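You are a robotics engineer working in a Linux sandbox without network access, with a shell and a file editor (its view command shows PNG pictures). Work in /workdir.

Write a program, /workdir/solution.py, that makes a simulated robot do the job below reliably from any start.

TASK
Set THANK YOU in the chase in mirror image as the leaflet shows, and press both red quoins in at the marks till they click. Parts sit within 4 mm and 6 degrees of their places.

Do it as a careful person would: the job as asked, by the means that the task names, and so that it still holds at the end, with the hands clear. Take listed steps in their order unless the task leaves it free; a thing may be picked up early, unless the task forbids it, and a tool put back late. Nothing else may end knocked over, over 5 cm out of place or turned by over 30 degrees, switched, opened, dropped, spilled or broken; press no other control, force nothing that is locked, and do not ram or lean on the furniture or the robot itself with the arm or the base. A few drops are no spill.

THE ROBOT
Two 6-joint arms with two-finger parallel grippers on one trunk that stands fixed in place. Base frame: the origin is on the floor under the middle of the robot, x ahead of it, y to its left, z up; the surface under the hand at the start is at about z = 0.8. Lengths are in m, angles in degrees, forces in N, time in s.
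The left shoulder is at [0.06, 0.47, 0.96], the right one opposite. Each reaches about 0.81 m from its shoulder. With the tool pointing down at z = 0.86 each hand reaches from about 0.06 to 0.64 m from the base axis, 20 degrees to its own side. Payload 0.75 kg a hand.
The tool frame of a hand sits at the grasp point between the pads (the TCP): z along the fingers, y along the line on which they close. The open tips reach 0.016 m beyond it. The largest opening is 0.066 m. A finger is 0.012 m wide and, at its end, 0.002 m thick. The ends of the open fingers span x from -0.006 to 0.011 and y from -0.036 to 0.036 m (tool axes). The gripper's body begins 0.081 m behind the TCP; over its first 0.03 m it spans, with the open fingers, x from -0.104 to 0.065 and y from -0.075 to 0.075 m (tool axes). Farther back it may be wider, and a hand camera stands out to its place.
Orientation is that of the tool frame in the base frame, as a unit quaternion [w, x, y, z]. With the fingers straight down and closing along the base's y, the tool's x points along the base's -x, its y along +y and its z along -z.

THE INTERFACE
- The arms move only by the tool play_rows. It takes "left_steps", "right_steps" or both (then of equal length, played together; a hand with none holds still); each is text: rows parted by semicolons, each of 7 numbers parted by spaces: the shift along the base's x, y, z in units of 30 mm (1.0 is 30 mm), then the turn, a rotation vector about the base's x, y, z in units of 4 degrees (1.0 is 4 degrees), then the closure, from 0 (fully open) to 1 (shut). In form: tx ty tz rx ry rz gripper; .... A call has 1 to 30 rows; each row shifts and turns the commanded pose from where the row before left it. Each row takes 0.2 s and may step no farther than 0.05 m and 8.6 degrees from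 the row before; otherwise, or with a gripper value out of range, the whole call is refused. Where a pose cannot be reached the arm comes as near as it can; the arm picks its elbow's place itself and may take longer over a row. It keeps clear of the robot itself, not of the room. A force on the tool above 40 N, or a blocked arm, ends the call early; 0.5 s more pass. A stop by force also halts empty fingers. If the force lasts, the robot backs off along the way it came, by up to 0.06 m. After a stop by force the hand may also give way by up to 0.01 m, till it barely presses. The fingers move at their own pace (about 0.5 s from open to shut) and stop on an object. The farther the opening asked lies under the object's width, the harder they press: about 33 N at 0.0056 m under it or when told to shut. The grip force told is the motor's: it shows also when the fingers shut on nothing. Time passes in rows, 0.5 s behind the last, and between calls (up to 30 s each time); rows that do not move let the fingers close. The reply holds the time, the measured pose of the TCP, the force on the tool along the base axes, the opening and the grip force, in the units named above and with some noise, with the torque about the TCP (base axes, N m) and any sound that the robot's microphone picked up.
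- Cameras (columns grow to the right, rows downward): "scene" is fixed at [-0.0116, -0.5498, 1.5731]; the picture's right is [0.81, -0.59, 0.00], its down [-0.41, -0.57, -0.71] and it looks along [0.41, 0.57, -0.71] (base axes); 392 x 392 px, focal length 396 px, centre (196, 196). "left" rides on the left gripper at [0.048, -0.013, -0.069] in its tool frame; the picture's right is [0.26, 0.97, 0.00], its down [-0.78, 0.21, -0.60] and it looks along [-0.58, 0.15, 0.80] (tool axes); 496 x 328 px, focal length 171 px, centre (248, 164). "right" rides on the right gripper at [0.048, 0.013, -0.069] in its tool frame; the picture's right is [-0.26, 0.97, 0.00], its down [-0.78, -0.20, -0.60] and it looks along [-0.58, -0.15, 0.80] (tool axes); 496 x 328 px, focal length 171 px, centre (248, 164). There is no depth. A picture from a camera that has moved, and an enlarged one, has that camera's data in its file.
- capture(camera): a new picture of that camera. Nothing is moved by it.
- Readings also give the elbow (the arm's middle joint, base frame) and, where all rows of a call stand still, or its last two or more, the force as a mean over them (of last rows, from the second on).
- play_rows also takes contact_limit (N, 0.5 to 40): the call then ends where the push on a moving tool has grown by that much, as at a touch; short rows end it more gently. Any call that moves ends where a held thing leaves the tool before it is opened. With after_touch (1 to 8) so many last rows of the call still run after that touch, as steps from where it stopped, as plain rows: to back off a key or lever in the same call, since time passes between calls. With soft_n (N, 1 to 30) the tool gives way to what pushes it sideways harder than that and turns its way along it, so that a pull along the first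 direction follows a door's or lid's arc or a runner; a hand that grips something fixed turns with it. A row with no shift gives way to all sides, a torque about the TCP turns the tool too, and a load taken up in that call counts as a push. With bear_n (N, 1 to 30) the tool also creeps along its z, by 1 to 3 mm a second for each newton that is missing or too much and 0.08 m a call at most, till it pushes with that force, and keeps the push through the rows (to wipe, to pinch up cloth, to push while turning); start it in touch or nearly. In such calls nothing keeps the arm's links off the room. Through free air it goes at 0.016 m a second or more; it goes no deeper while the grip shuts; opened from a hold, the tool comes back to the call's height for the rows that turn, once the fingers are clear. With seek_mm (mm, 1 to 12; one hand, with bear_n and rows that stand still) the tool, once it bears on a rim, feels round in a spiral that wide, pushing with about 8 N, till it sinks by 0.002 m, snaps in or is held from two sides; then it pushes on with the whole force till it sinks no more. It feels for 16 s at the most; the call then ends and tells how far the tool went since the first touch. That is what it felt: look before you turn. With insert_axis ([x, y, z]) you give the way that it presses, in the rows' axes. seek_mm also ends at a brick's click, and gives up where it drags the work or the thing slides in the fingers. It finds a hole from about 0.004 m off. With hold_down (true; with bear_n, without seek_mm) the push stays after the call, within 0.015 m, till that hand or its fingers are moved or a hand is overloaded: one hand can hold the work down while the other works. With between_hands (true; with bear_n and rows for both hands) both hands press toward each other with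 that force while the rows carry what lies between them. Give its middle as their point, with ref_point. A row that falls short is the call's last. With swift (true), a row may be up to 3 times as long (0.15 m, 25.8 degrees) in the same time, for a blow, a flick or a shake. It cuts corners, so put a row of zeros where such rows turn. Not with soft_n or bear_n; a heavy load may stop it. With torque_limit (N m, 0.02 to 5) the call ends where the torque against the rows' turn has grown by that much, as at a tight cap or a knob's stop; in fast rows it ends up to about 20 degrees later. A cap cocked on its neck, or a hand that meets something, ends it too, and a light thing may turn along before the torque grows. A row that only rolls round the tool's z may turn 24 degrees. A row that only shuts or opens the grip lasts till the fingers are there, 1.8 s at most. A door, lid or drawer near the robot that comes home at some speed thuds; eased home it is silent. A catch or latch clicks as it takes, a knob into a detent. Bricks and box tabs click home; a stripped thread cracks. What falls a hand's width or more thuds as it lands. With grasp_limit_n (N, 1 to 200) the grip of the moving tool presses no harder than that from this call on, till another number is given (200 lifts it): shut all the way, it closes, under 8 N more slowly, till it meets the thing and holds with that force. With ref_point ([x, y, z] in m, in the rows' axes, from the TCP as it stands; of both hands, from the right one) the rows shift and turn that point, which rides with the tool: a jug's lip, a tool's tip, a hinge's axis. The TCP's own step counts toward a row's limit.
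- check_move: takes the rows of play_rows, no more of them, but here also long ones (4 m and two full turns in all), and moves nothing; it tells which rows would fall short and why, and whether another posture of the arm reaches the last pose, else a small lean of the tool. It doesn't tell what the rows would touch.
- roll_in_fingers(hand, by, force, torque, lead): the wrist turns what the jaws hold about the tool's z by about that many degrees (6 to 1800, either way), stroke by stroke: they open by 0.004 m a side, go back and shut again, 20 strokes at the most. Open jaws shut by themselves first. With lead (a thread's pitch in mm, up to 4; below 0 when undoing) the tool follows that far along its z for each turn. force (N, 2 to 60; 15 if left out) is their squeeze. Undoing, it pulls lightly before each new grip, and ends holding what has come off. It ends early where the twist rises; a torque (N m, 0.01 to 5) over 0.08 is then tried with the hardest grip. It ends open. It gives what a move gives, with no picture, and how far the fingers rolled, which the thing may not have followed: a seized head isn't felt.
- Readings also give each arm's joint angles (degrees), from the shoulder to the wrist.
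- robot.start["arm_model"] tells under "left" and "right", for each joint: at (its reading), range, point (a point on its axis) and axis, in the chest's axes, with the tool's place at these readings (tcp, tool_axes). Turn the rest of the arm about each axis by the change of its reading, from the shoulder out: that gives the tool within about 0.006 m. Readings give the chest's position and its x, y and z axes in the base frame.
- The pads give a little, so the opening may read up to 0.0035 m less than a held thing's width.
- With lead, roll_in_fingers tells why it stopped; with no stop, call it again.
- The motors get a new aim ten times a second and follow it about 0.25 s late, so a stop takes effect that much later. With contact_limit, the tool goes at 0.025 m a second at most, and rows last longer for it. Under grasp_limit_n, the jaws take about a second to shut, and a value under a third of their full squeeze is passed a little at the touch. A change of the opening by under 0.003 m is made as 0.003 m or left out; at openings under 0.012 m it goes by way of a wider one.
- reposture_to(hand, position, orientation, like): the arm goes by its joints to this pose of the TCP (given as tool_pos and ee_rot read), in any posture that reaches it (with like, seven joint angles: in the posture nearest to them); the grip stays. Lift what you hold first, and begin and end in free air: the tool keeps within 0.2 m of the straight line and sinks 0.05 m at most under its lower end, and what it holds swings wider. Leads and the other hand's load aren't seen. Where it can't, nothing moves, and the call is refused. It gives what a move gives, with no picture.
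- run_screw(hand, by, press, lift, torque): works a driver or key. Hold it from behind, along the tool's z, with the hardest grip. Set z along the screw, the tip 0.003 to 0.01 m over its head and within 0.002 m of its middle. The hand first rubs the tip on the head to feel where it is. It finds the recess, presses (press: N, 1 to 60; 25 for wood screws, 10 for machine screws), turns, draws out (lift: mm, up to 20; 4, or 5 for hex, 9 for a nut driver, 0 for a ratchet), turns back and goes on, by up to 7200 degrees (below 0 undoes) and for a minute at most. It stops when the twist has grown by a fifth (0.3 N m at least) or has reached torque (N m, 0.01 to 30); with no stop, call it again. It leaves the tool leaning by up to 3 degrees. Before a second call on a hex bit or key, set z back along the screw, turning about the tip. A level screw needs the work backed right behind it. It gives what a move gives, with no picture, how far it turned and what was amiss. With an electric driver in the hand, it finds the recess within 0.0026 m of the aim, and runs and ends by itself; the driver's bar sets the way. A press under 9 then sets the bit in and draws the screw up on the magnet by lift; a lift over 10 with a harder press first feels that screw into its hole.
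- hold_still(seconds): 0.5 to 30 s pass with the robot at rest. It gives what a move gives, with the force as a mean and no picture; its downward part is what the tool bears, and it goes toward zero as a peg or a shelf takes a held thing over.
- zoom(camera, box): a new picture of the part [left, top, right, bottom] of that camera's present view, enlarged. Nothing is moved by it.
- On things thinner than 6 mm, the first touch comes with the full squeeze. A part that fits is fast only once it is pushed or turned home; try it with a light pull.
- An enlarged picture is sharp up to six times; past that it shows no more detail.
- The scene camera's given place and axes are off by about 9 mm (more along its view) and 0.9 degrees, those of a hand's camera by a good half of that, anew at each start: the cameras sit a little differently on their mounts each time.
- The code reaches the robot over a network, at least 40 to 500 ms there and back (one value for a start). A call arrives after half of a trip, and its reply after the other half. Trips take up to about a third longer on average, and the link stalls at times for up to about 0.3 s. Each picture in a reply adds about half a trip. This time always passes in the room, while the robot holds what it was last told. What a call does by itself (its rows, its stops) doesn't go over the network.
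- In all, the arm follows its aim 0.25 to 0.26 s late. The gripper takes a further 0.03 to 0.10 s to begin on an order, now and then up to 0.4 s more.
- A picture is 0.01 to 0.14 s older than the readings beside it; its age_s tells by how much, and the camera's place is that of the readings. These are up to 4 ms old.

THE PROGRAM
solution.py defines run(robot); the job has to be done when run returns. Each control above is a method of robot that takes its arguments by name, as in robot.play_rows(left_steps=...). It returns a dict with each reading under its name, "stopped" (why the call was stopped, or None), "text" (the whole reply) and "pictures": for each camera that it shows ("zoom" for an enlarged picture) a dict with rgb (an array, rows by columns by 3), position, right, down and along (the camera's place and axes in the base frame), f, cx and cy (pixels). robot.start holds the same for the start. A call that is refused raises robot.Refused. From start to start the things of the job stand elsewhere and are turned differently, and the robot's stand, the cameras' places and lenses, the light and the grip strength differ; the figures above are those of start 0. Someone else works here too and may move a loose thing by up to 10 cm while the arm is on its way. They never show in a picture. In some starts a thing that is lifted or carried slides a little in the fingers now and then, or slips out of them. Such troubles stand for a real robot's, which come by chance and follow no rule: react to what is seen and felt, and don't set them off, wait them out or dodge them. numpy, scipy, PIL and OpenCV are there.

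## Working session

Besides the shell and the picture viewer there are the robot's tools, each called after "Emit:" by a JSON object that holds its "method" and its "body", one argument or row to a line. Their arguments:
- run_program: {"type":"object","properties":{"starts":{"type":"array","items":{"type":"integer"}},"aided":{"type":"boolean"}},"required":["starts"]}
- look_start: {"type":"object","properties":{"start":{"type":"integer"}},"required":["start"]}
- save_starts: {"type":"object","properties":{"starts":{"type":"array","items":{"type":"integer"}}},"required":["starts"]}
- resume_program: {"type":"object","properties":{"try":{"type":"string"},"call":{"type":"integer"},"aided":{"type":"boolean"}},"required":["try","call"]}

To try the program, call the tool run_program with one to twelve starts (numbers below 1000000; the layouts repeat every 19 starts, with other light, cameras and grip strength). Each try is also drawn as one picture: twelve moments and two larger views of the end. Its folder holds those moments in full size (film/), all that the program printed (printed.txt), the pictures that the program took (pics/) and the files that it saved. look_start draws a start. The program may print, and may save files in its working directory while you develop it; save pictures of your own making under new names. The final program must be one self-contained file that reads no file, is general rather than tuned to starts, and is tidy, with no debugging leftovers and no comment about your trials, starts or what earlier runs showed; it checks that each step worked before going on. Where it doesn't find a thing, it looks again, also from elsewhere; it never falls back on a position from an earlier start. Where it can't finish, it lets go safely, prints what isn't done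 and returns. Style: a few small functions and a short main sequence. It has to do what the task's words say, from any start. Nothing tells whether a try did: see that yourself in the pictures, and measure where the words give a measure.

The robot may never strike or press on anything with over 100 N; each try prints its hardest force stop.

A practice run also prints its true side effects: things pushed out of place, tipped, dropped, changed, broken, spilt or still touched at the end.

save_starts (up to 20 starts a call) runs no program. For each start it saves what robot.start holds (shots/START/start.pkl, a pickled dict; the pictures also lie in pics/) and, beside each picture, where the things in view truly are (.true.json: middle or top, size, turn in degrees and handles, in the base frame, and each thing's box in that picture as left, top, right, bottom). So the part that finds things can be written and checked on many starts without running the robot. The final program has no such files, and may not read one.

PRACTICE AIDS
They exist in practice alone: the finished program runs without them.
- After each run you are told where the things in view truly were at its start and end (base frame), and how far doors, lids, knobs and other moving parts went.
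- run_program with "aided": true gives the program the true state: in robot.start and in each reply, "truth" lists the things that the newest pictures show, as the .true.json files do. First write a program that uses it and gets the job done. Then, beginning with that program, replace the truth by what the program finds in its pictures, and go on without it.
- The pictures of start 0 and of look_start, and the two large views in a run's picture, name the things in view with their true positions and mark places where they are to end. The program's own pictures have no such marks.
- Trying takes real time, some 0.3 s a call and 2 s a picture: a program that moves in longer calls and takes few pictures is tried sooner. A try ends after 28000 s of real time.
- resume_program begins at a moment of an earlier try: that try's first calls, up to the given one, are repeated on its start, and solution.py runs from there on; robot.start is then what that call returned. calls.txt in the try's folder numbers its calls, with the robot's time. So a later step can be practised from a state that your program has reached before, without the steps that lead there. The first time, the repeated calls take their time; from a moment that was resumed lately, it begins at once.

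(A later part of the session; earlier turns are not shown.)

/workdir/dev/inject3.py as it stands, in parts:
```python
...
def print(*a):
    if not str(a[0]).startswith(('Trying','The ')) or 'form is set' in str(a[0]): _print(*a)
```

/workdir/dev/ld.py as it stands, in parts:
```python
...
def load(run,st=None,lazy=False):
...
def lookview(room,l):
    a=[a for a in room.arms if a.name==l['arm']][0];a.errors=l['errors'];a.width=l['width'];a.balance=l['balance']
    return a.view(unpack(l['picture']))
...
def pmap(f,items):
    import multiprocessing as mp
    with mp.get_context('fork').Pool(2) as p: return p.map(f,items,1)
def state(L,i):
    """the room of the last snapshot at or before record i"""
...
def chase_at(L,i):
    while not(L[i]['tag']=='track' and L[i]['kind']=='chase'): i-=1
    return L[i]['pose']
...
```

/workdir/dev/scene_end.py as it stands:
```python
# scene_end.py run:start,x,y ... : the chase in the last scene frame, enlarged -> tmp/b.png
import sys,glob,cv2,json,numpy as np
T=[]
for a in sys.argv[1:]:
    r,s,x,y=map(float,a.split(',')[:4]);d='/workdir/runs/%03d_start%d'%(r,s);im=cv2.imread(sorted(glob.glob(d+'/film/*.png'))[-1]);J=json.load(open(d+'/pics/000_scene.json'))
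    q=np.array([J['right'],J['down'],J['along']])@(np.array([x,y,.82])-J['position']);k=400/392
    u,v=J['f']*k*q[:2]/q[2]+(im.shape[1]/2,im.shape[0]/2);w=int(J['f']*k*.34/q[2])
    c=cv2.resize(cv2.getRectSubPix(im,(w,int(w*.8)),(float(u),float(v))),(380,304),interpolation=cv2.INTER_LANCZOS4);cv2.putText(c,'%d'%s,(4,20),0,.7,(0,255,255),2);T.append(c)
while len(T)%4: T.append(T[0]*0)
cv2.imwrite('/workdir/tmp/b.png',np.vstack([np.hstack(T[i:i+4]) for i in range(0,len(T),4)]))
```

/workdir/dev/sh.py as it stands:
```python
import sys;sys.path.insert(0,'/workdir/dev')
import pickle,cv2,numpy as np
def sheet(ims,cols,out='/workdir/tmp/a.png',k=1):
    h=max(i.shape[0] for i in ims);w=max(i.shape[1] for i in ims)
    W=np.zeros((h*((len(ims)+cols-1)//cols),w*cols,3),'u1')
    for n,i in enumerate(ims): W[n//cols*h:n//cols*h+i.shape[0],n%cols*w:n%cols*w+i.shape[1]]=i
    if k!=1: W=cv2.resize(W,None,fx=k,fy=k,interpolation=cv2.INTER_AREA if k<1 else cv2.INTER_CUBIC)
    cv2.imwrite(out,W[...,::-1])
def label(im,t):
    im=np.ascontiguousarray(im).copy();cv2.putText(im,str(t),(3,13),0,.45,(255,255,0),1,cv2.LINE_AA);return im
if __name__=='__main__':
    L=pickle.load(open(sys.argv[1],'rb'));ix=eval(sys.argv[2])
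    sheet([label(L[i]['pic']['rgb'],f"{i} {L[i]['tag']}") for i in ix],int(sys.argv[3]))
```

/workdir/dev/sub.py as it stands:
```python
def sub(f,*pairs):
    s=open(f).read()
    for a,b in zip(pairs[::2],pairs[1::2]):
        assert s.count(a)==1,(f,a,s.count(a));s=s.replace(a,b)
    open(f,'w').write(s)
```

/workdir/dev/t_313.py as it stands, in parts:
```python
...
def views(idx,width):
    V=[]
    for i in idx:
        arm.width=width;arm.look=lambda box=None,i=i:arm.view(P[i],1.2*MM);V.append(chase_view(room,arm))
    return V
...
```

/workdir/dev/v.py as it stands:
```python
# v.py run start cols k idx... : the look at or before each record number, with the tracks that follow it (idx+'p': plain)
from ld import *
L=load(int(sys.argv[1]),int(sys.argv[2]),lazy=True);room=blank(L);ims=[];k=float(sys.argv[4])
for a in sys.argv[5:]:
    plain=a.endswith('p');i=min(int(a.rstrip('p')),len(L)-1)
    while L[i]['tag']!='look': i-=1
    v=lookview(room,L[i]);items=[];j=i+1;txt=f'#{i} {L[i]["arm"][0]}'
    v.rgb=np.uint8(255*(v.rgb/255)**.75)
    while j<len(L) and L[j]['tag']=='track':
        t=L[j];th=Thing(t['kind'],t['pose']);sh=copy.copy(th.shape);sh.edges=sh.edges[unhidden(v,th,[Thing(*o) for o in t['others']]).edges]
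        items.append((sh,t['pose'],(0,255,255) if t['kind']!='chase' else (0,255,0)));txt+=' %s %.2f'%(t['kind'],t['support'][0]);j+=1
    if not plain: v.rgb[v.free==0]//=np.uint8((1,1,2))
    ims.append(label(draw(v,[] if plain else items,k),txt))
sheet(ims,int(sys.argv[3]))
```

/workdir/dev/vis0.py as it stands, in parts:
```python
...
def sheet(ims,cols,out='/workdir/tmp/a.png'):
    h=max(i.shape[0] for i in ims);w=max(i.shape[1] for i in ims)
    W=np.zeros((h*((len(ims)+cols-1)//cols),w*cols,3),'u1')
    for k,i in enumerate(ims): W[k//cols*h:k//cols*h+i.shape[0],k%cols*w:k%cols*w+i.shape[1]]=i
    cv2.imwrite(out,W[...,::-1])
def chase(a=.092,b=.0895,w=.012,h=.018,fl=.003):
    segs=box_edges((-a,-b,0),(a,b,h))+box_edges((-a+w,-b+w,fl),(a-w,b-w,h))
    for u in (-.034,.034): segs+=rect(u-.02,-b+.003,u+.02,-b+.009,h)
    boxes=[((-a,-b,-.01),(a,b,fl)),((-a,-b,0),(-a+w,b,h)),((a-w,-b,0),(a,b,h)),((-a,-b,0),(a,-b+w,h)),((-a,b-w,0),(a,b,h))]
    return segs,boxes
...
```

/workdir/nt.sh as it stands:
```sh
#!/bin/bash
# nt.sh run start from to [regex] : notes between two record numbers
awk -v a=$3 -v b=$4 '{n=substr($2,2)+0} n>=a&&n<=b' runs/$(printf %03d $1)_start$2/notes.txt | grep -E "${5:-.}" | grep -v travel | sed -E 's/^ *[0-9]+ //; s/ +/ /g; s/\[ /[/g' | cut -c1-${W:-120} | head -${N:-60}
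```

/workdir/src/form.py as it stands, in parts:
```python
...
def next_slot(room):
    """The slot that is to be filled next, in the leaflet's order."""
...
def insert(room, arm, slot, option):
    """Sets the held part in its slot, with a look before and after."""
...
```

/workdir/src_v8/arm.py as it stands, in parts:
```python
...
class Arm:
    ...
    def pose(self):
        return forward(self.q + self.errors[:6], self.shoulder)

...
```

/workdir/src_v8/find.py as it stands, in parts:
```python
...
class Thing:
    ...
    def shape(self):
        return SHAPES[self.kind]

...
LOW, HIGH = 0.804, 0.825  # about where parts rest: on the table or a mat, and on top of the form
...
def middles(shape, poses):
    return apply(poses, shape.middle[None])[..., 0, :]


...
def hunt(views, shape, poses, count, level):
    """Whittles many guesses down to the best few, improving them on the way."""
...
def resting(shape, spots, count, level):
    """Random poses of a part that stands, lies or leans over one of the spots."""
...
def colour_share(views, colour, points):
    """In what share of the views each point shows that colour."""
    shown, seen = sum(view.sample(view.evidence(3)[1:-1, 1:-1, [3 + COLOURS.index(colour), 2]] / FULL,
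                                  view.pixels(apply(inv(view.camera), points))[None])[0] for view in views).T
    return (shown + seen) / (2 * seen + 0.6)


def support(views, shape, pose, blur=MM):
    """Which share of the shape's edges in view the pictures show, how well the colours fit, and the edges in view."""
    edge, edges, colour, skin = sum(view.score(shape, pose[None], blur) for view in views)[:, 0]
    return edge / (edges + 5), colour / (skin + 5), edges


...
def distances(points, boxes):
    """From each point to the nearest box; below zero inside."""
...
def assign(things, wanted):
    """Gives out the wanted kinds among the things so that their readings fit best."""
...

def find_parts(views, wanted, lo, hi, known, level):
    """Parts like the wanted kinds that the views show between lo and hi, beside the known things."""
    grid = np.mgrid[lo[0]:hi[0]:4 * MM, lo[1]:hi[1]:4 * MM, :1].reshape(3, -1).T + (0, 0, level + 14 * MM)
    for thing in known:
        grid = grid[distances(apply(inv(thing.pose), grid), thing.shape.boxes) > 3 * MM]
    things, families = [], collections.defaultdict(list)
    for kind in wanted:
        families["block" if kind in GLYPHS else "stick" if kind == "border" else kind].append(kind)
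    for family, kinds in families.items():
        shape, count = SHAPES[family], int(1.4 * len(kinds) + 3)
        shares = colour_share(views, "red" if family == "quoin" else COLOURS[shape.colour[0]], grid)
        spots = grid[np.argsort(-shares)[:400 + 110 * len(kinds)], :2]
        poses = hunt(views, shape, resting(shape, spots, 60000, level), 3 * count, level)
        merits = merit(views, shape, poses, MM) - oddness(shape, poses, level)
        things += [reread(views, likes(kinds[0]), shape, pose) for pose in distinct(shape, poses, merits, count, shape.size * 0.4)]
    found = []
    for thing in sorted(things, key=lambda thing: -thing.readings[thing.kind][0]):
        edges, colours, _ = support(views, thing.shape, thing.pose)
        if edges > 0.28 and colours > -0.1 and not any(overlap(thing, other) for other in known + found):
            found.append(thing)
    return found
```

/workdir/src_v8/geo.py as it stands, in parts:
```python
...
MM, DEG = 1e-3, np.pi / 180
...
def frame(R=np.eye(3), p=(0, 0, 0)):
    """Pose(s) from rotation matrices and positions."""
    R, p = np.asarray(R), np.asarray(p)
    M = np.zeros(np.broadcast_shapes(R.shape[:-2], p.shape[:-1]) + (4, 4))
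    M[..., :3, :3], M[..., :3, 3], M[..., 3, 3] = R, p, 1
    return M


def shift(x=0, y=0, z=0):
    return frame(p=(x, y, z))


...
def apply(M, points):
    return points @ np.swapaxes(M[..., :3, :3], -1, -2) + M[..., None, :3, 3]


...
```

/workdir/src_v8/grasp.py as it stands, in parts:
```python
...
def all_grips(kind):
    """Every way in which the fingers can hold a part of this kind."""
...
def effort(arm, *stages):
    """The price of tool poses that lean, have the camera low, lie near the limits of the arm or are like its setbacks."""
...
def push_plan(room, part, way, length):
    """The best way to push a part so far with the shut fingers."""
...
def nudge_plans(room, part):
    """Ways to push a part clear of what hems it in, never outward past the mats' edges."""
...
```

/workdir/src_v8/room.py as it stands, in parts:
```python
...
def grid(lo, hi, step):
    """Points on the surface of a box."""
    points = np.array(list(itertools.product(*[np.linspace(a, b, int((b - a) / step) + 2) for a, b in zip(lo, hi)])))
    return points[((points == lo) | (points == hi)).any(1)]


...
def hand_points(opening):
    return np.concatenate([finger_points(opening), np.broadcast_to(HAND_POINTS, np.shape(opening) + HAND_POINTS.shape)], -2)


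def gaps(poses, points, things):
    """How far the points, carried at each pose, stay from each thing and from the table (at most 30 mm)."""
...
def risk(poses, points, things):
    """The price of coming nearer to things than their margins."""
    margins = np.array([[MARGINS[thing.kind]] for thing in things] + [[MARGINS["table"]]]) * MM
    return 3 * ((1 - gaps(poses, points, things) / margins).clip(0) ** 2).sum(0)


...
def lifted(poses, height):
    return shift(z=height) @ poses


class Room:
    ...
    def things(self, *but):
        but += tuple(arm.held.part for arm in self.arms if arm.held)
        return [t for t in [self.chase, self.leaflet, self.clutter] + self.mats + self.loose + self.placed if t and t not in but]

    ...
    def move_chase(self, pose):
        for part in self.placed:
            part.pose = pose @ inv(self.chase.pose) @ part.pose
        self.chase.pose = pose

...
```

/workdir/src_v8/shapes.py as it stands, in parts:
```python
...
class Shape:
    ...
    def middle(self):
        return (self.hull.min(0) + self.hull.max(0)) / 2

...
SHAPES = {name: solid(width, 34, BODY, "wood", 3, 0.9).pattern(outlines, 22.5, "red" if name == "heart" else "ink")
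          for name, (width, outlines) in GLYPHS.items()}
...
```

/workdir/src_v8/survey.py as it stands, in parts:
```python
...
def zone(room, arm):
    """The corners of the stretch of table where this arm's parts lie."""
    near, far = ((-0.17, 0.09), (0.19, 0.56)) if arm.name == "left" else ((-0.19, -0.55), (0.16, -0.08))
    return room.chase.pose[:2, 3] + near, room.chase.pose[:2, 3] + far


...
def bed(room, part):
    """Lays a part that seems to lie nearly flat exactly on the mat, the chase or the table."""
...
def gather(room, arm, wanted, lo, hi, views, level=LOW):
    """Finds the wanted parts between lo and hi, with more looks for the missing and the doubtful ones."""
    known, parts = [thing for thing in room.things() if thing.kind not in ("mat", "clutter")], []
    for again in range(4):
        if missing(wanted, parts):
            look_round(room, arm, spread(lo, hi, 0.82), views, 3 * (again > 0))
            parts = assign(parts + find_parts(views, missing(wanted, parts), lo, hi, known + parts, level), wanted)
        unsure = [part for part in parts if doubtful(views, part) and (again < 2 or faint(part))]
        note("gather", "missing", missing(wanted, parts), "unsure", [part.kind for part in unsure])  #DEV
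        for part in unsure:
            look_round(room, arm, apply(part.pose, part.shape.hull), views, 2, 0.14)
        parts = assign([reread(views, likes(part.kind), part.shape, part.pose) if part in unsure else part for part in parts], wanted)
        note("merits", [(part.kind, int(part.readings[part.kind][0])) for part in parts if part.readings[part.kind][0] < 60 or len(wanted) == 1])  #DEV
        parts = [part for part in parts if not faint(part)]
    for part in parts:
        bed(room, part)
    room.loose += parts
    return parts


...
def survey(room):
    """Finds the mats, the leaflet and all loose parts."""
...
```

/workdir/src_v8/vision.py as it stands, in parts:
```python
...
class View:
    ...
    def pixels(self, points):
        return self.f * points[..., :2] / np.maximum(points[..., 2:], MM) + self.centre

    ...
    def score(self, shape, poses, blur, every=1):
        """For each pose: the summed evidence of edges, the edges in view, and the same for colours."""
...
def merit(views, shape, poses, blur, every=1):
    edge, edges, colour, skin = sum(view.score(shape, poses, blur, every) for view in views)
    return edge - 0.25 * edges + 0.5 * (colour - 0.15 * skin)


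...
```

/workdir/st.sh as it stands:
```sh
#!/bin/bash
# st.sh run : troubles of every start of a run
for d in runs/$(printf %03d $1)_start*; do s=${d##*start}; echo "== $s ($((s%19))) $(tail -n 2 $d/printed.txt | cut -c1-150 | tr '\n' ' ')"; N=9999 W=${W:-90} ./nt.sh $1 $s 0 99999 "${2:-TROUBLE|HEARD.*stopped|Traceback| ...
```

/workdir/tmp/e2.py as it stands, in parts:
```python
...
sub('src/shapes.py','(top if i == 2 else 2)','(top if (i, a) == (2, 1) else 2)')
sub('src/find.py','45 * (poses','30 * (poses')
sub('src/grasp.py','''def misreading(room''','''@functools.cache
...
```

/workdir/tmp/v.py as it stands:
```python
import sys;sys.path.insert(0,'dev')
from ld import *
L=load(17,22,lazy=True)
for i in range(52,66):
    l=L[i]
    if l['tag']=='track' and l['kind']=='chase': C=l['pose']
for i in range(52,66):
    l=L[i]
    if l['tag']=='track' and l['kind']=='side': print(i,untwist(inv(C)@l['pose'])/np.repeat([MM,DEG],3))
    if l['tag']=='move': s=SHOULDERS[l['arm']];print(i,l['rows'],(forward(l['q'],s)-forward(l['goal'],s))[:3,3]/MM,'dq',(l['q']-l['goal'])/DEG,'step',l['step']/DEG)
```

Emit:
{"method": "run_program", "body": {
  "starts": [344,345,351,354,356,358]
}}

```text
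start 344: the program ran to its end; ended at 1954 s after 826 calls; force stops 0; side effects: none; picture: runs/050_start344/film.png
truly, at the start (base frame, m): printing chase middle [0.411, 0.066, 0.809], turned -90.0 degrees; letter t block middle [0.386, 0.275, 0.82], turned 92.0 degrees; letter h block middle [0.361, 0.519, 0.82], turned 21.0 degrees; letter a block middle [0.546, 0.522, 0.815], turned 15.0 degrees; letter n block middle [0.375, 0.214, 0.82], turned 6.0 degrees; letter k block middle [0.438, 0.448, 0.82], turned 6.0 degrees; heart block middle [0.42, 0.527, 0.818], turned 4.0 degrees; letter y block middle [0.315, 0.196, 0.816], turned -18.0 degrees; letter o block middle [0.544, 0.402, 0.817], turned 130.0 degrees; letter u block middle [0.503, 0.467, 0.82], turned 71.0 degrees; heart block middle [0.437, 0.222, 0.82], turned -145.0 degrees; long side stick middle [0.43, -0.112, 0.817], turned -3.0 degrees; long side stick middle [0.42, -0.312, 0.817], turned -3.0 degrees; diamond border middle [0.426, -0.192, 0.82], turned -3.0 degrees; diamond border middle [0.415, -0.392, 0.82], turned -3.0 degrees; pale spacer stick middle [0.328, -0.148, 0.817], turned 86.0 degrees
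truly, at the end (base frame, m): printing chase middle [0.415, 0.076, 0.809], turned -87.0 degrees; letter t block middle [0.456, 0.024, 0.82], turned -87.0 degrees; letter h block middle [0.455, 0.05, 0.82], turned 93.0 degrees; letter a block middle [0.453, 0.077, 0.82], turned -87.0 degrees; letter n block middle [0.451, 0.105, 0.82], turned 93.0 degrees; letter k block middle [0.45, 0.131, 0.82], turned -87.0 degrees; heart block middle [0.406, 0.128, 0.82], turned -87.0 degrees; letter y block middle [0.411, 0.048, 0.82], turned -87.0 degrees; letter o block middle [0.409, 0.075, 0.82], turned 93.0 degrees; letter u block middle [0.408, 0.102, 0.82], turned -87.0 degrees; heart block middle [0.412, 0.022, 0.82], turned -87.0 degrees; long side stick middle [0.411, 0.15, 0.817], turned 3.0 degrees; long side stick middle [0.42, 0.003, 0.817], turned -177.0 degrees; diamond border middle [0.486, 0.08, 0.82], turned 93.0 degrees; diamond border middle [0.376, 0.073, 0.82], turned -87.0 degrees; pale spacer stick middle [0.475, 0.08, 0.817], turned 93.0 degrees
The form is set and both quoins have clicked.
20 2183

start 345: the program ran to its end; ended at 1425 s after 629 calls; force stops 0; side effects: none; picture: runs/050_start345/film.png
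truly, at the start (base frame, m): printing chase middle [0.388, 0.068, 0.809], turned -91.0 degrees; letter t block middle [0.496, 0.455, 0.819], turned 169.0 degrees; letter h block middle [0.497, 0.394, 0.816], turned 160.0 degrees; letter a block middle [0.378, 0.533, 0.817], turned 58.0 degrees; letter n block middle [0.456, 0.512, 0.82], turned -19.0 degrees; letter k block middle [0.455, 0.336, 0.82], turned -139.0 degrees; heart block middle [0.324, 0.219, 0.82], turned -119.0 degrees; letter y block middle [0.266, 0.328, 0.817], turned -71.0 degrees; letter o block middle [0.38, 0.292, 0.82], turned -64.0 degrees; letter u block middle [0.377, 0.377, 0.82], turned 77.0 degrees; heart block middle [0.358, 0.474, 0.82], turned -75.0 degrees; long side stick middle [0.283, -0.144, 0.817], turned -92.0 degrees; long side stick middle [0.367, -0.273, 0.817], turned -5.0 degrees; diamond border middle [0.377, -0.154, 0.82], turned -5.0 degrees; diamond border middle [0.36, -0.353, 0.82], turned -5.0 degrees; pale spacer stick middle [0.38, -0.114, 0.817], turned -5.0 degrees
truly, at the end (base frame, m): printing chase middle [0.389, 0.068, 0.809], turned -91.0 degrees; letter t block middle [0.426, 0.015, 0.82], turned -91.0 degrees; letter h block middle [0.427, 0.041, 0.82], turned -91.0 degrees; letter a block middle [0.427, 0.068, 0.82], turned -91.0 degrees; letter n block middle [0.427, 0.095, 0.82], turned -91.0 degrees; letter k block middle [0.428, 0.122, 0.82], turned -91.0 degrees; heart block middle [0.382, 0.016, 0.82], turned -91.0 degrees; letter y block middle [0.383, 0.043, 0.82], turned -91.0 degrees; letter o block middle [0.383, 0.07, 0.82], turned 89.0 degrees; letter u block middle [0.383, 0.096, 0.82], turned -91.0 degrees; heart block middle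 [0.384, 0.122, 0.82], turned -91.0 degrees; long side stick middle [0.39, 0.142, 0.817], turned -1.0 degrees; long side stick middle [0.388, -0.005, 0.817], turned -1.0 degrees; diamond border middle [0.35, 0.07, 0.82], turned 89.0 degrees; diamond border middle [0.46, 0.068, 0.82], turned -91.0 degrees; pale spacer stick middle [0.449, 0.068, 0.817], turned 89.0 degrees
The form is set and both quoins have clicked.
20 1746

start 351: the program ran to its end; ended at 1707 s after 760 calls; force stops 0; side effects: none; picture: runs/050_start351/film.png
truly, at the start (base frame, m): printing chase middle [0.401, 0.016, 0.809], turned -94.0 degrees; letter t block middle [0.407, 0.246, 0.82], turned 1.0 degrees; letter h block middle [0.321, 0.154, 0.817], turned -117.0 degrees; letter a block middle [0.519, 0.366, 0.82], turned 0.0 degrees; letter n block middle [0.312, 0.478, 0.816], turned 172.0 degrees; letter k block middle [0.499, 0.442, 0.82], turned -45.0 degrees; heart block middle [0.401, 0.369, 0.82], turned 104.0 degrees; letter y block middle [0.324, 0.361, 0.82], turned -84.0 degrees; letter o block middle [0.321, 0.242, 0.82], turned -42.0 degrees; letter u block middle [0.405, 0.186, 0.82], turned 38.0 degrees; heart block middle [0.35, 0.309, 0.82], turned -76.0 degrees; long side stick middle [0.432, -0.144, 0.817], turned -30.0 degrees; long side stick middle [0.43, -0.33, 0.817], turned 0.0 degrees; diamond border middle [0.43, -0.21, 0.82], turned 0.0 degrees; diamond border middle [0.469, -0.405, 0.82], turned -9.0 degrees; pale spacer stick middle [0.313, -0.184, 0.805], turned 93.0 degrees
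truly, at the end (base frame, m): printing chase middle [0.401, 0.013, 0.809], turned -95.0 degrees; letter t block middle [0.435, -0.043, 0.82], turned -95.0 degrees; letter h block middle [0.437, -0.018, 0.82], turned -95.0 degrees; letter a block middle [0.439, 0.009, 0.82], turned -95.0 degrees; letter n block middle [0.441, 0.037, 0.82], turned -95.0 degrees; letter k block middle [0.443, 0.063, 0.82], turned -95.0 degrees; heart block middle [0.399, 0.067, 0.82], turned -95.0 degrees; letter y block middle [0.393, -0.013, 0.82], turned -95.0 degrees; letter o block middle [0.395, 0.014, 0.82], turned 85.0 degrees; letter u block middle [0.397, 0.041, 0.82], turned -95.0 degrees; heart block middle [0.391, -0.039, 0.82], turned -95.0 degrees; long side stick middle [0.395, -0.06, 0.817], turned -5.0 degrees; long side stick middle [0.407, 0.087, 0.817], turned 175.0 degrees; diamond border middle [0.472, 0.008, 0.82], turned 85.0 degrees; diamond border middle [0.362, 0.017, 0.82], turned 85.0 degrees; pale spacer stick middle [0.373, 0.017, 0.817], turned 85.0 degrees
The form is set and both quoins have clicked.
20 1948

start 354: the program ran to its end; ended at 2317 s after 905 calls; force stops 0; side effects: none; picture: runs/050_start354/film.png
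truly, at the start (base frame, m): printing chase middle [0.546, 0.015, 0.809], turned -92.0 degrees; letter t block middle [0.453, 0.22, 0.82], turned 130.0 degrees; letter h block middle [0.443, 0.385, 0.82], turned 111.0 degrees; letter a block middle [0.535, 0.149, 0.82], turned 69.0 degrees; letter n block middle [0.508, 0.305, 0.82], turned -109.0 degrees; letter k block middle [0.622, 0.316, 0.82], turned -112.0 degrees; heart block middle [0.564, 0.307, 0.82], turned 33.0 degrees; letter y block middle [0.647, 0.466, 0.816], turned -73.0 degrees; letter o block middle [0.511, 0.459, 0.82], turned -94.0 degrees; letter u block middle [0.447, 0.332, 0.82], turned 129.0 degrees; heart block middle [0.587, 0.146, 0.82], turned 11.0 degrees; long side stick middle [0.539, -0.162, 0.817], turned 1.0 degrees; long side stick middle [0.443, -0.36, 0.817], turned 97.0 degrees; diamond border middle [0.539, -0.242, 0.82], turned 1.0 degrees; diamond border middle [0.541, -0.442, 0.82], turned 1.0 degrees; pale spacer stick middle [0.539, -0.202, 0.817], turned 1.0 degrees
truly, at the end (base frame, m): printing chase middle [0.564, 0.021, 0.809], turned -92.0 degrees; letter t block middle [0.592, -0.035, 0.82], turned -92.0 degrees; letter h block middle [0.592, -0.009, 0.82], turned -91.0 degrees; letter a block middle [0.592, 0.018, 0.82], turned -91.0 degrees; letter n block middle [0.595, 0.046, 0.82], turned 88.0 degrees; letter k block middle [0.593, 0.073, 0.82], turned -93.0 degrees; heart block middle [0.528, -0.031, 0.82], turned -91.0 degrees; letter y block middle [0.632, 0.128, 0.814], turned 95.0 degrees; letter o block middle [0.511, 0.459, 0.82], turned -94.0 degrees; letter u block middle [0.447, 0.332, 0.82], turned 129.0 degrees; heart block middle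 [0.585, 0.159, 0.82], turned 49.0 degrees; long side stick middle [0.562, -0.053, 0.817], turned -2.0 degrees; long side stick middle [0.566, 0.093, 0.817], turned -2.0 degrees; diamond border middle [0.635, 0.019, 0.82], turned 88.0 degrees; diamond border middle [0.541, -0.442, 0.82], turned 1.0 degrees; pale spacer stick middle [0.62, 0.019, 0.813], turned 88.0 degrees
Not done: no Y part got to its place. Still to set: U, O, Y, heart, spacer, border, blue, quoin, quoin.
11 2368

start 356: the program ran to its end; ended at 1953 s after 774 calls; force stops 0; side effects: none; picture: runs/050_start356/film.png
truly, at the start (base frame, m): printing chase middle [0.506, 0.035, 0.809], turned -91.0 degrees; letter t block middle [0.398, 0.239, 0.812], turned -173.0 degrees; letter h block middle [0.413, 0.403, 0.812], turned 179.0 degrees; letter a block middle [0.642, 0.405, 0.817], turned -86.0 degrees; letter n block middle [0.542, 0.409, 0.82], turned 143.0 degrees; letter k block middle [0.621, 0.463, 0.82], turned -40.0 degrees; heart block middle [0.521, 0.2, 0.82], turned -85.0 degrees; letter y block middle [0.449, 0.497, 0.813], turned -78.0 degrees; letter o block middle [0.583, 0.219, 0.82], turned -29.0 degrees; letter u block middle [0.482, 0.369, 0.82], turned -157.0 degrees; heart block middle [0.475, 0.297, 0.82], turned 96.0 degrees; long side stick middle [0.57, -0.121, 0.817], turned 162.0 degrees; long side stick middle [0.53, -0.33, 0.817], turned 0.0 degrees; diamond border middle [0.53, -0.21, 0.82], turned 0.0 degrees; pale spacer stick middle [0.53, -0.17, 0.817], turned 0.0 degrees; pale spacer stick middle [0.397, -0.226, 0.809], turned -103.0 degrees
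truly, at the end (base frame, m): printing chase middle [0.506, 0.034, 0.809], turned -91.0 degrees; letter t block middle [0.544, -0.019, 0.82], turned -91.0 degrees; letter h block middle [0.543, 0.007, 0.82], turned -90.0 degrees; letter a block middle [0.54, 0.034, 0.82], turned -90.0 degrees; letter n block middle [0.54, 0.062, 0.82], turned -90.0 degrees; letter k block middle [0.54, 0.088, 0.82], turned -90.0 degrees; heart block middle [0.474, 0.087, 0.82], turned -90.0 degrees; letter y block middle [0.473, 0.007, 0.82], turned -91.0 degrees; letter o block middle [0.475, 0.034, 0.82], turned -91.0 degrees; letter u block middle [0.474, 0.061, 0.82], turned -91.0 degrees; heart block middle [0.474, -0.019, 0.82], turned -91.0 degrees; long side stick middle [0.508, 0.108, 0.817], turned -1.0 degrees; long side stick middle [0.506, -0.039, 0.817], turned -1.0 degrees; diamond border middle [0.578, 0.035, 0.82], turned 89.0 degrees; diamond border middle [0.548, -0.459, 0.806], turned -15.0 degrees; pale spacer stick middle [0.566, 0.034, 0.817], turned 89.0 degrees
Not done: a spacer part is lost. Still to set: spacer, border, blue, quoin, quoin.
15 2256

start 358: the program ran to its end; ended at 1972 s after 798 calls; force stops 0; side effects: none; picture: runs/050_start358/film.png
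truly, at the start (base frame, m): printing chase middle [0.439, 0.051, 0.809], turned -90.0 degrees; letter t block middle [0.452, 0.376, 0.82], turned 38.0 degrees; letter h block middle [0.41, 0.288, 0.82], turned 150.0 degrees; letter a block middle [0.588, 0.229, 0.812], turned 154.0 degrees; letter n block middle [0.404, 0.204, 0.817], turned 126.0 degrees; letter k block middle [0.455, 0.516, 0.82], turned -46.0 degrees; heart block middle [0.463, 0.451, 0.82], turned -36.0 degrees; letter y block middle [0.484, 0.222, 0.82], turned -40.0 degrees; letter o block middle [0.529, 0.39, 0.82], turned -34.0 degrees; letter u block middle [0.395, 0.529, 0.82], turned 82.0 degrees; heart block middle [0.391, 0.353, 0.82], turned 163.0 degrees; long side stick middle [0.5, -0.11, 0.817], turned -174.0 degrees; long side stick middle [0.484, -0.306, 0.817], turned 4.0 degrees; diamond border middle [0.475, -0.187, 0.82], turned 4.0 degrees; diamond border middle [0.489, -0.386, 0.82], turned 4.0 degrees; pale spacer stick middle [0.381, -0.161, 0.817], turned -90.0 degrees
truly, at the end (base frame, m): printing chase middle [0.441, 0.053, 0.809], turned -91.0 degrees; letter t block middle [0.478, -0.001, 0.82], turned -91.0 degrees; letter h block middle [0.479, 0.025, 0.82], turned -91.0 degrees; letter a block middle [0.479, 0.052, 0.82], turned -91.0 degrees; letter n block middle [0.48, 0.08, 0.82], turned 89.0 degrees; letter k block middle [0.48, 0.106, 0.82], turned -91.0 degrees; heart block middle [0.434, 0.001, 0.82], turned -91.0 degrees; letter y block middle [0.435, 0.028, 0.82], turned -91.0 degrees; letter o block middle [0.435, 0.055, 0.82], turned -91.0 degrees; letter u block middle [0.436, 0.081, 0.82], turned -91.0 degrees; heart block middle [0.436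, 0.107, 0.82], turned -91.0 degrees; long side stick middle [0.44, -0.02, 0.817], turned -1.0 degrees; long side stick middle [0.443, 0.127, 0.817], turned -1.0 degrees; diamond border middle [0.402, 0.055, 0.82], turned 89.0 degrees; diamond border middle [0.512, 0.052, 0.82], turned 89.0 degrees; pale spacer stick middle [0.501, 0.052, 0.817], turned -91.0 degrees
The form is set and both quoins have clicked.
20 2188
```

```bash
cd /workdir && grep -c INJECT runs/050_*/notes.txt | tr '\n' ' '; echo; C=700 W=80 ./st.sh 50 "TROUBLE|nudged|ADOPT" | sed 's/TROUBLE//g; s/there is no way to bring a [a-zA-Z]* to its place/NOWAY/g' | awk '/^==/{p=($2==354||$2==356)}p'
```

```text
runs/050_start344/notes.txt:6 runs/050_start345/notes.txt:3 runs/050_start351/notes.txt:6 runs/050_start354/notes.txt:2 runs/050_start356/notes.txt:3 runs/050_start358/notes.txt:7 
== 354 (12) Not done: no Y part got to its place. Still to set: U, O, Y, heart, spacer, border, blue, quoin, quoin. 11 2368 

A 6: #296  INJECT A [-0.04 -0.03 0.07]; #296  drop;
spacer 9: #440  spacer can't be pushed home;
Y 11: #530  INJECT Y [-0.1 0.03 0.07]; #530  drop; #561 re is no way to bring a Y to its place; #579 re is no way to bring a Y to its place; #597 re is no way to bring a Y to its place; #615 re is no way to bring a Y to its place; #633 re is no way to bring a Y to its place; #651 re is no way to bring a Y to its place; #669 re is no way to bring a Y to its place; #687 re is no way to bring a Y to its place; #705 re is no way to bring a Y to its place; #723 re is no way to bring a Y to its place; #741 re is no way to bring a Y to its place; #759 re is no way to bring a Y to its place; #777 re is no way to bring a Y to its place; #795 re is no way to bring a Y to its place; #813 re is n
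== 356 (14) Not done: a spacer part is lost. Still to set: spacer, border, blue, quoin, quoin. 15 2256 

side 0: #184  INJECT side [0.08 -0.03 0.12]; #184  drop;
T 4: #385  T is not where it was;
K 8: #505  INJECT K [-0.25 0.08 0.08]; #505  drop;
spacer 9: #557  INJECT spacer [0.06 -0.09 0.06]; #557  drop;
spacer 15: #863 re is no way to bring a spacer to its place;
```

```bash
cd /workdir && N=30 W=120 ./nt.sh 50 354 530 580 'merits|gather|TROUBLE|plan|track Y' | uniq -f1 | head -8; echo; N=90 W=120 ./nt.sh 50 356 557 640 'merits|TROUBLE|plan|track spacer|clasp|placed|====' | uniq -f1 | head -24;echo; N=90 W=120 ./nt.sh 50 356 850 1100 'merits|TROUBLE|plan|track spacer|clasp|====' | uniq -f1 | head -24; cd dev; python3 v.py 50 354 3 0.8 556p 560p 545p; cp ../tmp/a.png ../tmp/c.png; python3 scene_end.py 50,356,0.55,-0.25; python3 -c "
import cv2,numpy as np
a=cv2.imread('../tmp/c.png');b=cv2.imread('../tmp/b.png');print(a.shape,b.shape)"
```

```text
#530 TROUBLE the INJECT Y [-0.1 0.03 0.07]
#530 TROUBLE drop
#553 gather missing () unsure (Y)
#557 merits ((Y 147))
#557 gather missing () unsure (Y)
#561 merits ((Y 215))
#561 gather missing () unsure ()
#561 merits ((Y 215))

#557 TROUBLE the INJECT spacer [0.06 -0.09 0.06]
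#557 TROUBLE drop
#573 merits ()

#863 ===== spacer 15
#863 TROUBLE there is no way to bring a spacer part to its place
#874 merits ()
(262, 1191, 3) (304, 1520, 3)
```

View /workdir/tmp/c.png

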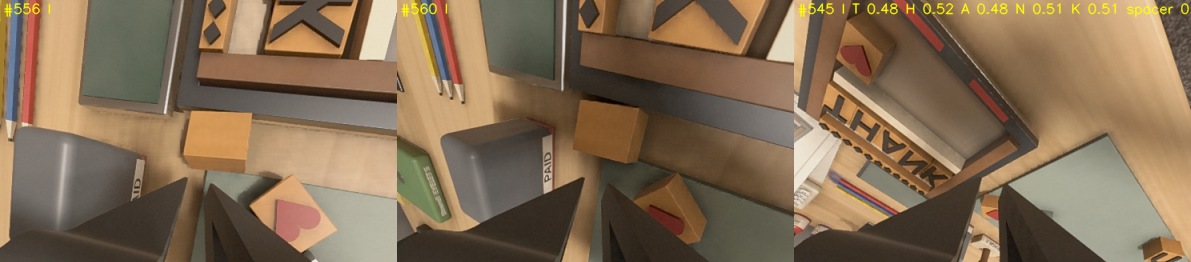

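View /workdir/runs/050_start356/film.png

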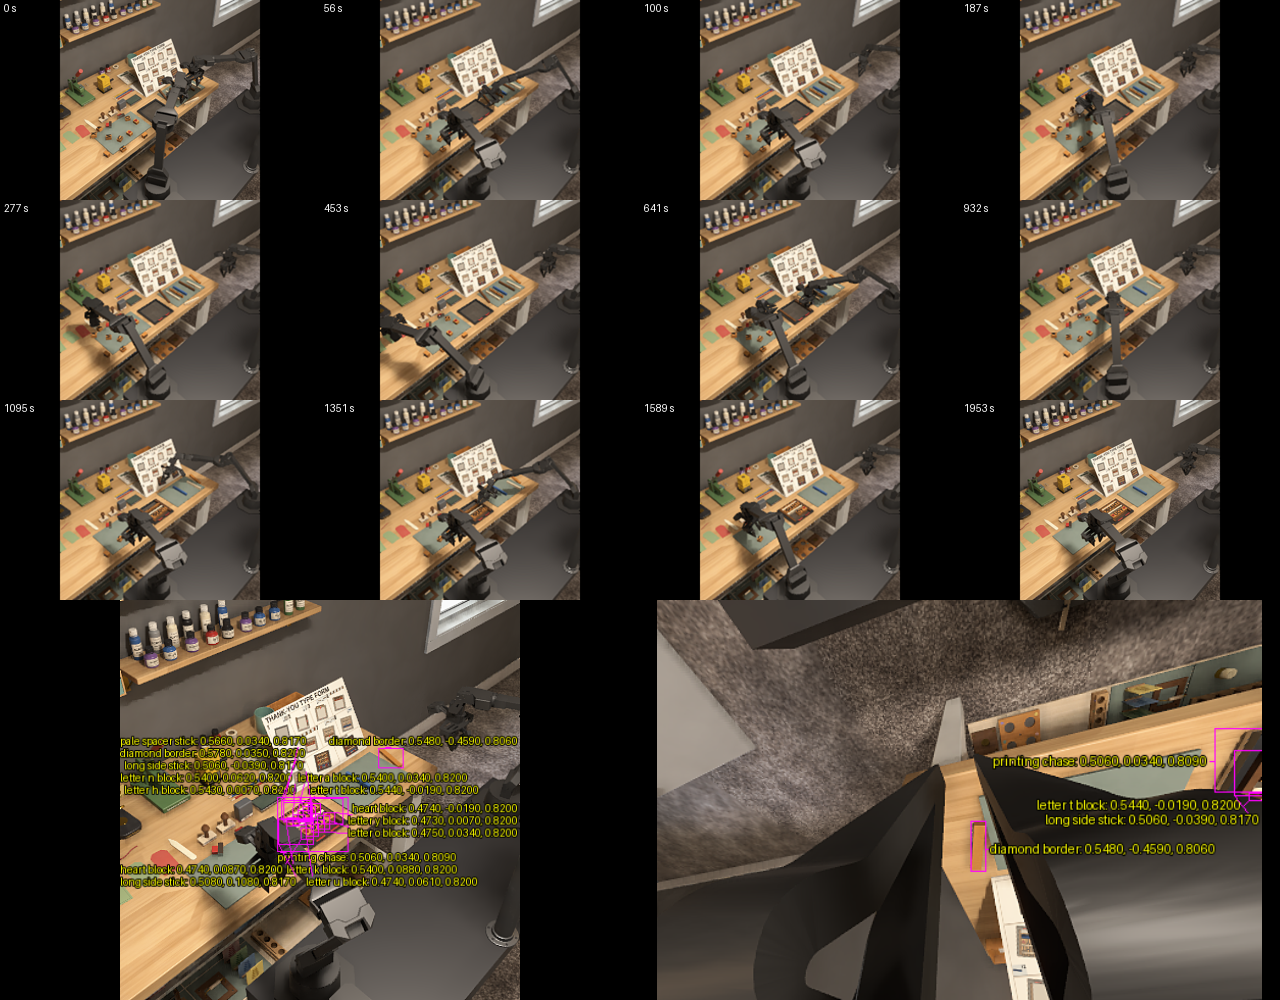

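```bash
cd /workdir && N=900 W=120 ./nt.sh 50 356 557 862 'merits|TROUBLE|plan spacer|track spacer|clasp spacer|HEARD' | uniq -f1 | head -24; N=900 ./nt.sh 50 356 0 170 'merits|gather' | uniq -f1;  cd dev; python3 - <<'E'
from ld import *
L=load(50,356,lazy=True)
for i in (175,530,863):
    room=state(L,i);print([(p.kind,(p.middle*1e3).round().tolist()) for p in room.loose+room.lost if p.shape.stick])
E
```

```text
#557 HEARD (heard: thud)
#557 TROUBLE the INJECT spacer [0.06 -0.09 0.06]
#557 TROUBLE drop
#557 HEARD (heard: thud)
#573 merits ()
#671 merits ((spacer 56))
#675 merits ((spacer 110))
#675 plan spacer right insert (1.949)
#678 track spacer [-0.1 -1. -0.7 -0.5 -0. 0.5] 0.655 gain [1.] 
#680 clasp spacer 10.300 [-2.4 -0.4 2. -0.2 -0.3 0.1]
#683 track spacer [-0.2 -0.3 -0.2 -0.1 -0.1 -0.2] 0.648 gain [1. -10. -3. -8. -14.] 
#684 plan spacer right insert (1.219)
#691 track spacer [0.3 -0.3 -3.8 0.1 -5.2 0.1] 0.630 gain [5. -41. 3. -31. -36.] 
#698 track spacer [0.3 -0.1 -0. 0. 0.1 0.2] 0.699 gain [0. -25. -15. -24. -23.] 
#705 track spacer [-1.3 0.1 1.7 0.1 0.1 0.6] 0.491 gain [3. -20. -2. -17. -9.] 
#717 track spacer [-0.2 -1.9 0.3 1.1 0.2 -1.5] 0.674 gain [5. -40. -67. -37. -65. -30. -79. -94. -53. -97. -107.] 
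#43 gather missing () unsure ()
#43 merits ()
#43 gather missing () unsure ()
#43 merits ()
#43 gather missing () unsure ()
#43 merits ()
#43 gather missing () unsure ()
#43 merits ()
#60 gather missing (Y) unsure (T quoin)
#68 merits ()
#74 gather missing (Y) unsure (T quoin)
#82 merits ()
#88 gather missing (Y) unsure ()
#88 merits ()
#94 gather missing (Y) unsure ()
#94 merits ()
#105 gather missing (Y) unsure ()
#105 merits ()
#111 gather missing (Y) unsure ()
#111 merits ()
#117 gather missing (Y) unsure ()
#117 merits ()
#123 gather missing (Y) unsure ()
#123 merits ()
#133 gather missing (Y) unsure ()
#133 merits ()
#139 gather missing (Y) unsure ()
#139 merits ()
#145 gather missing (Y) unsure ()
#145 merits ()
#151 gather missing (Y) unsure ()
#151 merits ()
#161 gather missing (Y) unsure ()
#161 merits ()
#167 gather missing (Y) unsure ()
#167 merits ()
[('side', [531.0, -334.0, 817.0]), ('blue', [532.0, -254.0, 817.0]), ('border', [532.0, -214.0, 818.0]), ('spacer', [497.0, -379.0, 817.0]), ('side', [573.0, -125.0, 817.0]), ('spacer', [532.0, -174.0, 817.0]), ('spacer', [398.0, -230.0, 809.0]), ('border', [549.0, -462.0, 806.0])]
[('blue', [532.0, -254.0, 817.0]), ('spacer', [497.0, -379.0, 817.0]), ('spacer', [398.0, -230.0, 809.0]), ('border', [549.0, -462.0, 806.0])]
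[('blue', [532.0, -254.0, 817.0]), ('border', [549.0, -462.0, 806.0]), ('spacer', [670.0, -212.0, 809.0])]
```

```bash
cd /workdir/dev; N=900 ../nt.sh 2>/dev/null; grep -E "merits|gather" ../runs/050_start356/notes.txt | awk '{n=substr($2,2)+0} n>=167&&n<=182' | uniq -f2 | cut -c1-80; cat > t_53.py <<'E'
from ld import *
L=load(50,356,lazy=True);room=state(L,200);Y=[p for p in room.loose if p.kind=='Y'][0];print(Y.pose)
idx=[i for i in range(43,95) if L[i]['tag']=='look'];views=[lookview(room,L[i]) for i in idx]
for n in (8,12,len(views)): print(n,merit(views[:n],Y.shape,Y.pose[None],MM),merit(views[:n],SHAPES['block'],Y.pose[None],MM),merit(views[:n],SHAPES['block'],Y.pose[None],2.8*MM,5),support(views[:n],Y.shape,Y.pose),colour_share(views[:n],'type',Y.middle[None]))
vs=sorted(views,key=lambda v:-v.score(Y.shape,Y.pose[None],MM)[1,0]*v.f/norm(v.camera[:3,3]-Y.middle))[:4];ims=[]
for v in vs:
    u=v.pixels(apply(inv(v.camera),Y.middle[None]))[0].astype(int);a=np.pad(v.rgb,((90,90),(90,90),(0,0)))[u[1]:u[1]+180,u[0]:u[0]+180];ims.append(cv2.resize(a,None,fx=1.6,fy=1.6))
sheet(ims,4)
lo,hi=zone(room,room.arms[0]);grid=np.mgrid[lo[0]:hi[0]:4*MM,lo[1]:hi[1]:4*MM,:1].reshape(3,-1).T+(0,0,LOW+14*MM)
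for t in room.loose:
    if t is not Y: grid=grid[distances(apply(inv(t.pose),grid),t.shape.boxes)>3*MM]
s=colour_share(views,'type',grid);near=norm((grid-Y.middle)[:,:2],axis=1)<.008;print(len(grid),np.sort(-s)[[0,100,510,1700]],s[near].max(),(s>s[near].max()).sum())
E
python3 t_53.py
```

```text
  509 #167 gather missing (Y) unsure ()
  509 #167 merits ()
  529 #173 gather missing () unsure ()
  529 #173 merits ((Y 109))
  529 #173 gather missing () unsure ()
  529 #173 merits ((Y 109))Traceback (most recent call last):
  File "/workdir/dev/t_53.py", line 2, in <module>
    L=load(50,356,lazy=True);room=state(L,200);Y=[p for p in room.loose if p.kind=='Y'][0];print(Y.pose)
                                                 ~~~~~~~~~~~~~~~~~~~~~~~~~~~~~~~~~~~~~~^^^
IndexError: list index out of range
```

View /workdir/tmp/a.png

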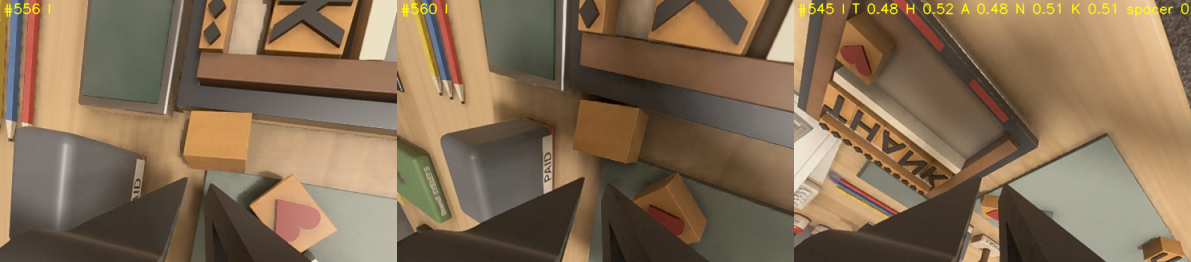

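```bash
cd /workdir/dev; sed -i 's/state(L,200)/state(L,300)/' t_53.py; python3 t_53.py
```

```text
[[ 0.00  0.99 -0.16  0.46]
 [ 0.00  0.16  0.99  0.48]
 [ 1.00 -0.00  0.00  0.81]
 [ 0.00  0.00  0.00  1.00]]
8 [ 58.78] [ 52.04] [ 102.15] (np.float32(0.34650669), np.float32(0.38829863), np.float32(365.2857)) [ 0.62]
12 [ 58.78] [ 52.04] [ 102.15] (np.float32(0.34650669), np.float32(0.38829863), np.float32(365.2857)) [ 0.62]
25 [ 156.10] [ 138.53] [ 240.95] (np.float32(0.37165558), np.float32(0.37571684), np.float32(845.1963)) [ 0.62]
9820 [-0.96 -0.90 -0.86 -0.69] 0.6745712134607343 1756
```

View /workdir/tmp/a.png

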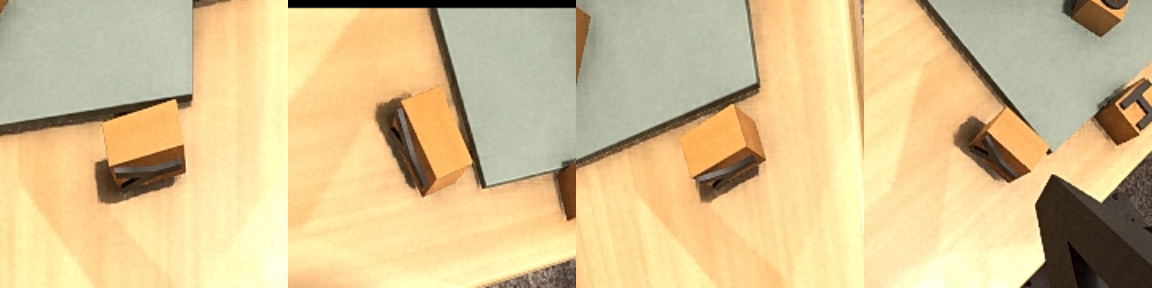

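```bash
cd /workdir && python3 - <<'E'
import sys;sys.path.insert(0,'dev')
from sub import sub
sub('src/find.py','''def find_parts(views, wanted, lo, hi, known, level):
    """Parts like the wanted kinds that the views show between lo and hi, beside the known things."""''','''def find_parts(views, wanted, lo, hi, known, level, breadth=1):
    """Parts like the wanted kinds that the views show between lo and hi, beside the known things.
    The greater the breadth, the more spots are tried whose colour doesn't stand out."""''',
'''[:400 + 110 * len(kinds)], :2]
        poses = hunt(views, shape, resting(shape, spots, 60000, level), 3 * count, level)''','''[:breadth * (400 + 110 * len(kinds))], :2]
        poses = hunt(views, shape, resting(shape, spots, np.clip(30 * len(spots), 60000, 180000), level), 3 * count, level)''')
sub('src/survey.py','known + parts, level), wanted)','known + parts, level, 1 + 4 * again), wanted)')
E
cat > dev/t_54.py <<'E'
from ld import *
L=load(50,356,lazy=True);room=state(L,300);Y=[p for p in room.loose if p.kind=='Y'][0]
known=[t for t in state(L,175).things() if t.kind not in('mat','clutter')];lo,hi=zone(room,room.arms[0])
def a(job):
    end,b=job;views=[lookview(room,L[i]) for i in range(43,end) if L[i]['tag']=='look'];t0=time.time()
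    return job,len(views),[((t.middle*1e3).round().tolist(),t.kind,round(t.readings['Y'][0])) for t in find_parts(views,['Y'],lo,hi,known,LOW,b)],round(time.time()-t0)
for r in pmap(a,[(74,1),(74,5),(88,9),(94,13),(74,5),(60,5)]): print(*r)
E
cd dev; python3 t_54.py
```

```text
(74, 1) 15 [] 8
(74, 5) 15 [([458.0, 495.0, 811.0], 'N', 145)] 8
(88, 9) 22 [([458.0, 495.0, 811.0], 'N', 192)] 15
(94, 13) 25 [([458.0, 495.0, 811.0], 'K', 236)] 18
(74, 5) 15 [([458.0, 495.0, 811.0], 'U', 149)] 7
(60, 5) 8 [([458.0, 495.0, 811.0], 'K', 107)] 4
```

```bash
cd /workdir/dev; cat > t_55.py <<'E'
from ld import *
L=load(50,354,lazy=True);room=state(L,530);room.move_chase(chase_at(L,520))
for a in room.arms: a.held=None;a.setbacks=[]
q=[p for p in room.loose if p.kind=='Y'][0];room.loose.remove(q);last=np.array([.63,.13])
known=[t for t in room.things() if t.kind not in('mat','clutter')]
views=[lookview(room,L[i]) for i in range(537,561) if L[i]['tag']=='look']
p=find_parts(views,['Y'],last-.12,last+.12,known,LOW)[0];p=assign([p],['Y'])[0];bed(room,p);room.loose.append(p);slot=next_slot(room);print(p.pose,p.middle*1e3,room.chase.pose[:3,3]*1e3,room.mats[1].middle*1e3)
arm=room.arms[0];g=all_grips('Y');poses=p.pose@g.poses;e=effort(arm,poses,lifted(poses,.02),poses@shift(z=-.03));ok=np.flatnonzero(e<12);print(len(g.poses),len(ok),e.min())
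T=room.things(p)+[p]
if len(ok):
    G=gaps(poses[ok],hand_points(g.widths[ok]+9*MM),T);r=risk(poses[ok],hand_points(g.widths[ok]+9*MM),T)
    for i in np.argsort(r)[:4]: print(g.widths[ok][i],r[i],[(t.kind,round(x*1e3)) for t,x in zip(T,G[:,i]) if x<.008])
print([pl.price for pl in nudge_plans(room,p)])
for axis in [axis*(1,1,0)/norm(axis[:2]) for axis in p.pose[:3,:3].T if abs(axis[2])<.7]:
  for length in (-.05,-.025,.025,.05):
    path=frame(p=np.outer(np.linspace(0,length,16),axis))@p.pose
    gap=gaps(lifted(path,2*MM),np.r_[p.shape.edges[:,0],p.shape.skin[:,0]],T[:-1]);print((axis*length*1e3).round(),[t.kind for t,x in zip(T,gap) if not (x>min(x[0],0)-2*MM).all()],abs(middles(p.shape,path[[0,-1]])-np.mean([m.middle for m in room.mats],0))[:,0]*1e3,push_plan(room,p,np.sign(length)*axis,abs(length)).price)
E
python3 t_55.py
```

```text
[[-0.09  1.00  0.03  0.63]
 [ 0.95  0.08  0.29  0.12]
 [ 0.29  0.06 -0.96  0.82]
 [ 0.00  0.00  0.00  1.00]] [ 631.72  124.80  814.71] [ 569.73   16.29  800.26] [ 535.14  298.48  804.00]
616 41 1.1560443351479606
0.03400000000000001 21.14224217461349 [('clutter', -13), ('mat', 7), ('heart', -2), ('Y', 4)]
0.034 24.79764981437135 [('clutter', -13), ('mat', 7), ('heart', -3), ('Y', 4)]
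0.03400000000000001 25.33229402673582 [('clutter', -14), ('heart', -3), ('Y', 4)]
0.034 27.818130802014807 [('clutter', -15), ('mat', 8), ('heart', -4), ('Y', 4)]
[]
[  5.00 -50.00  -0.00] ['chase', 'side', 'border', 'spacer', 'K'] [  95.74  100.44] 10.37522838090421
[  2.00 -25.00  -0.00] ['chase', 'side'] [ 95.74  98.09] 0.9003550900953163
[-2.00 25.00  0.00] ['mat'] [ 95.74  93.39] 10.592068418742043
[-5.00 50.00  0.00] ['mat'] [ 95.74  91.04] 9.253111278339665
[-50.00  -4.00  -0.00] ['chase', 'heart'] [ 95.74  45.89] 11.93640525590999
[-25.00  -2.00  -0.00] ['heart'] [ 95.74  70.82] 2.8559637046635817
[ 25.00   2.00   0.00] [] [  95.74  120.67] 5.380623881212
[ 50.00   4.00   0.00] ['clutter'] [  95.74  145.60] 7.051089705500426
```

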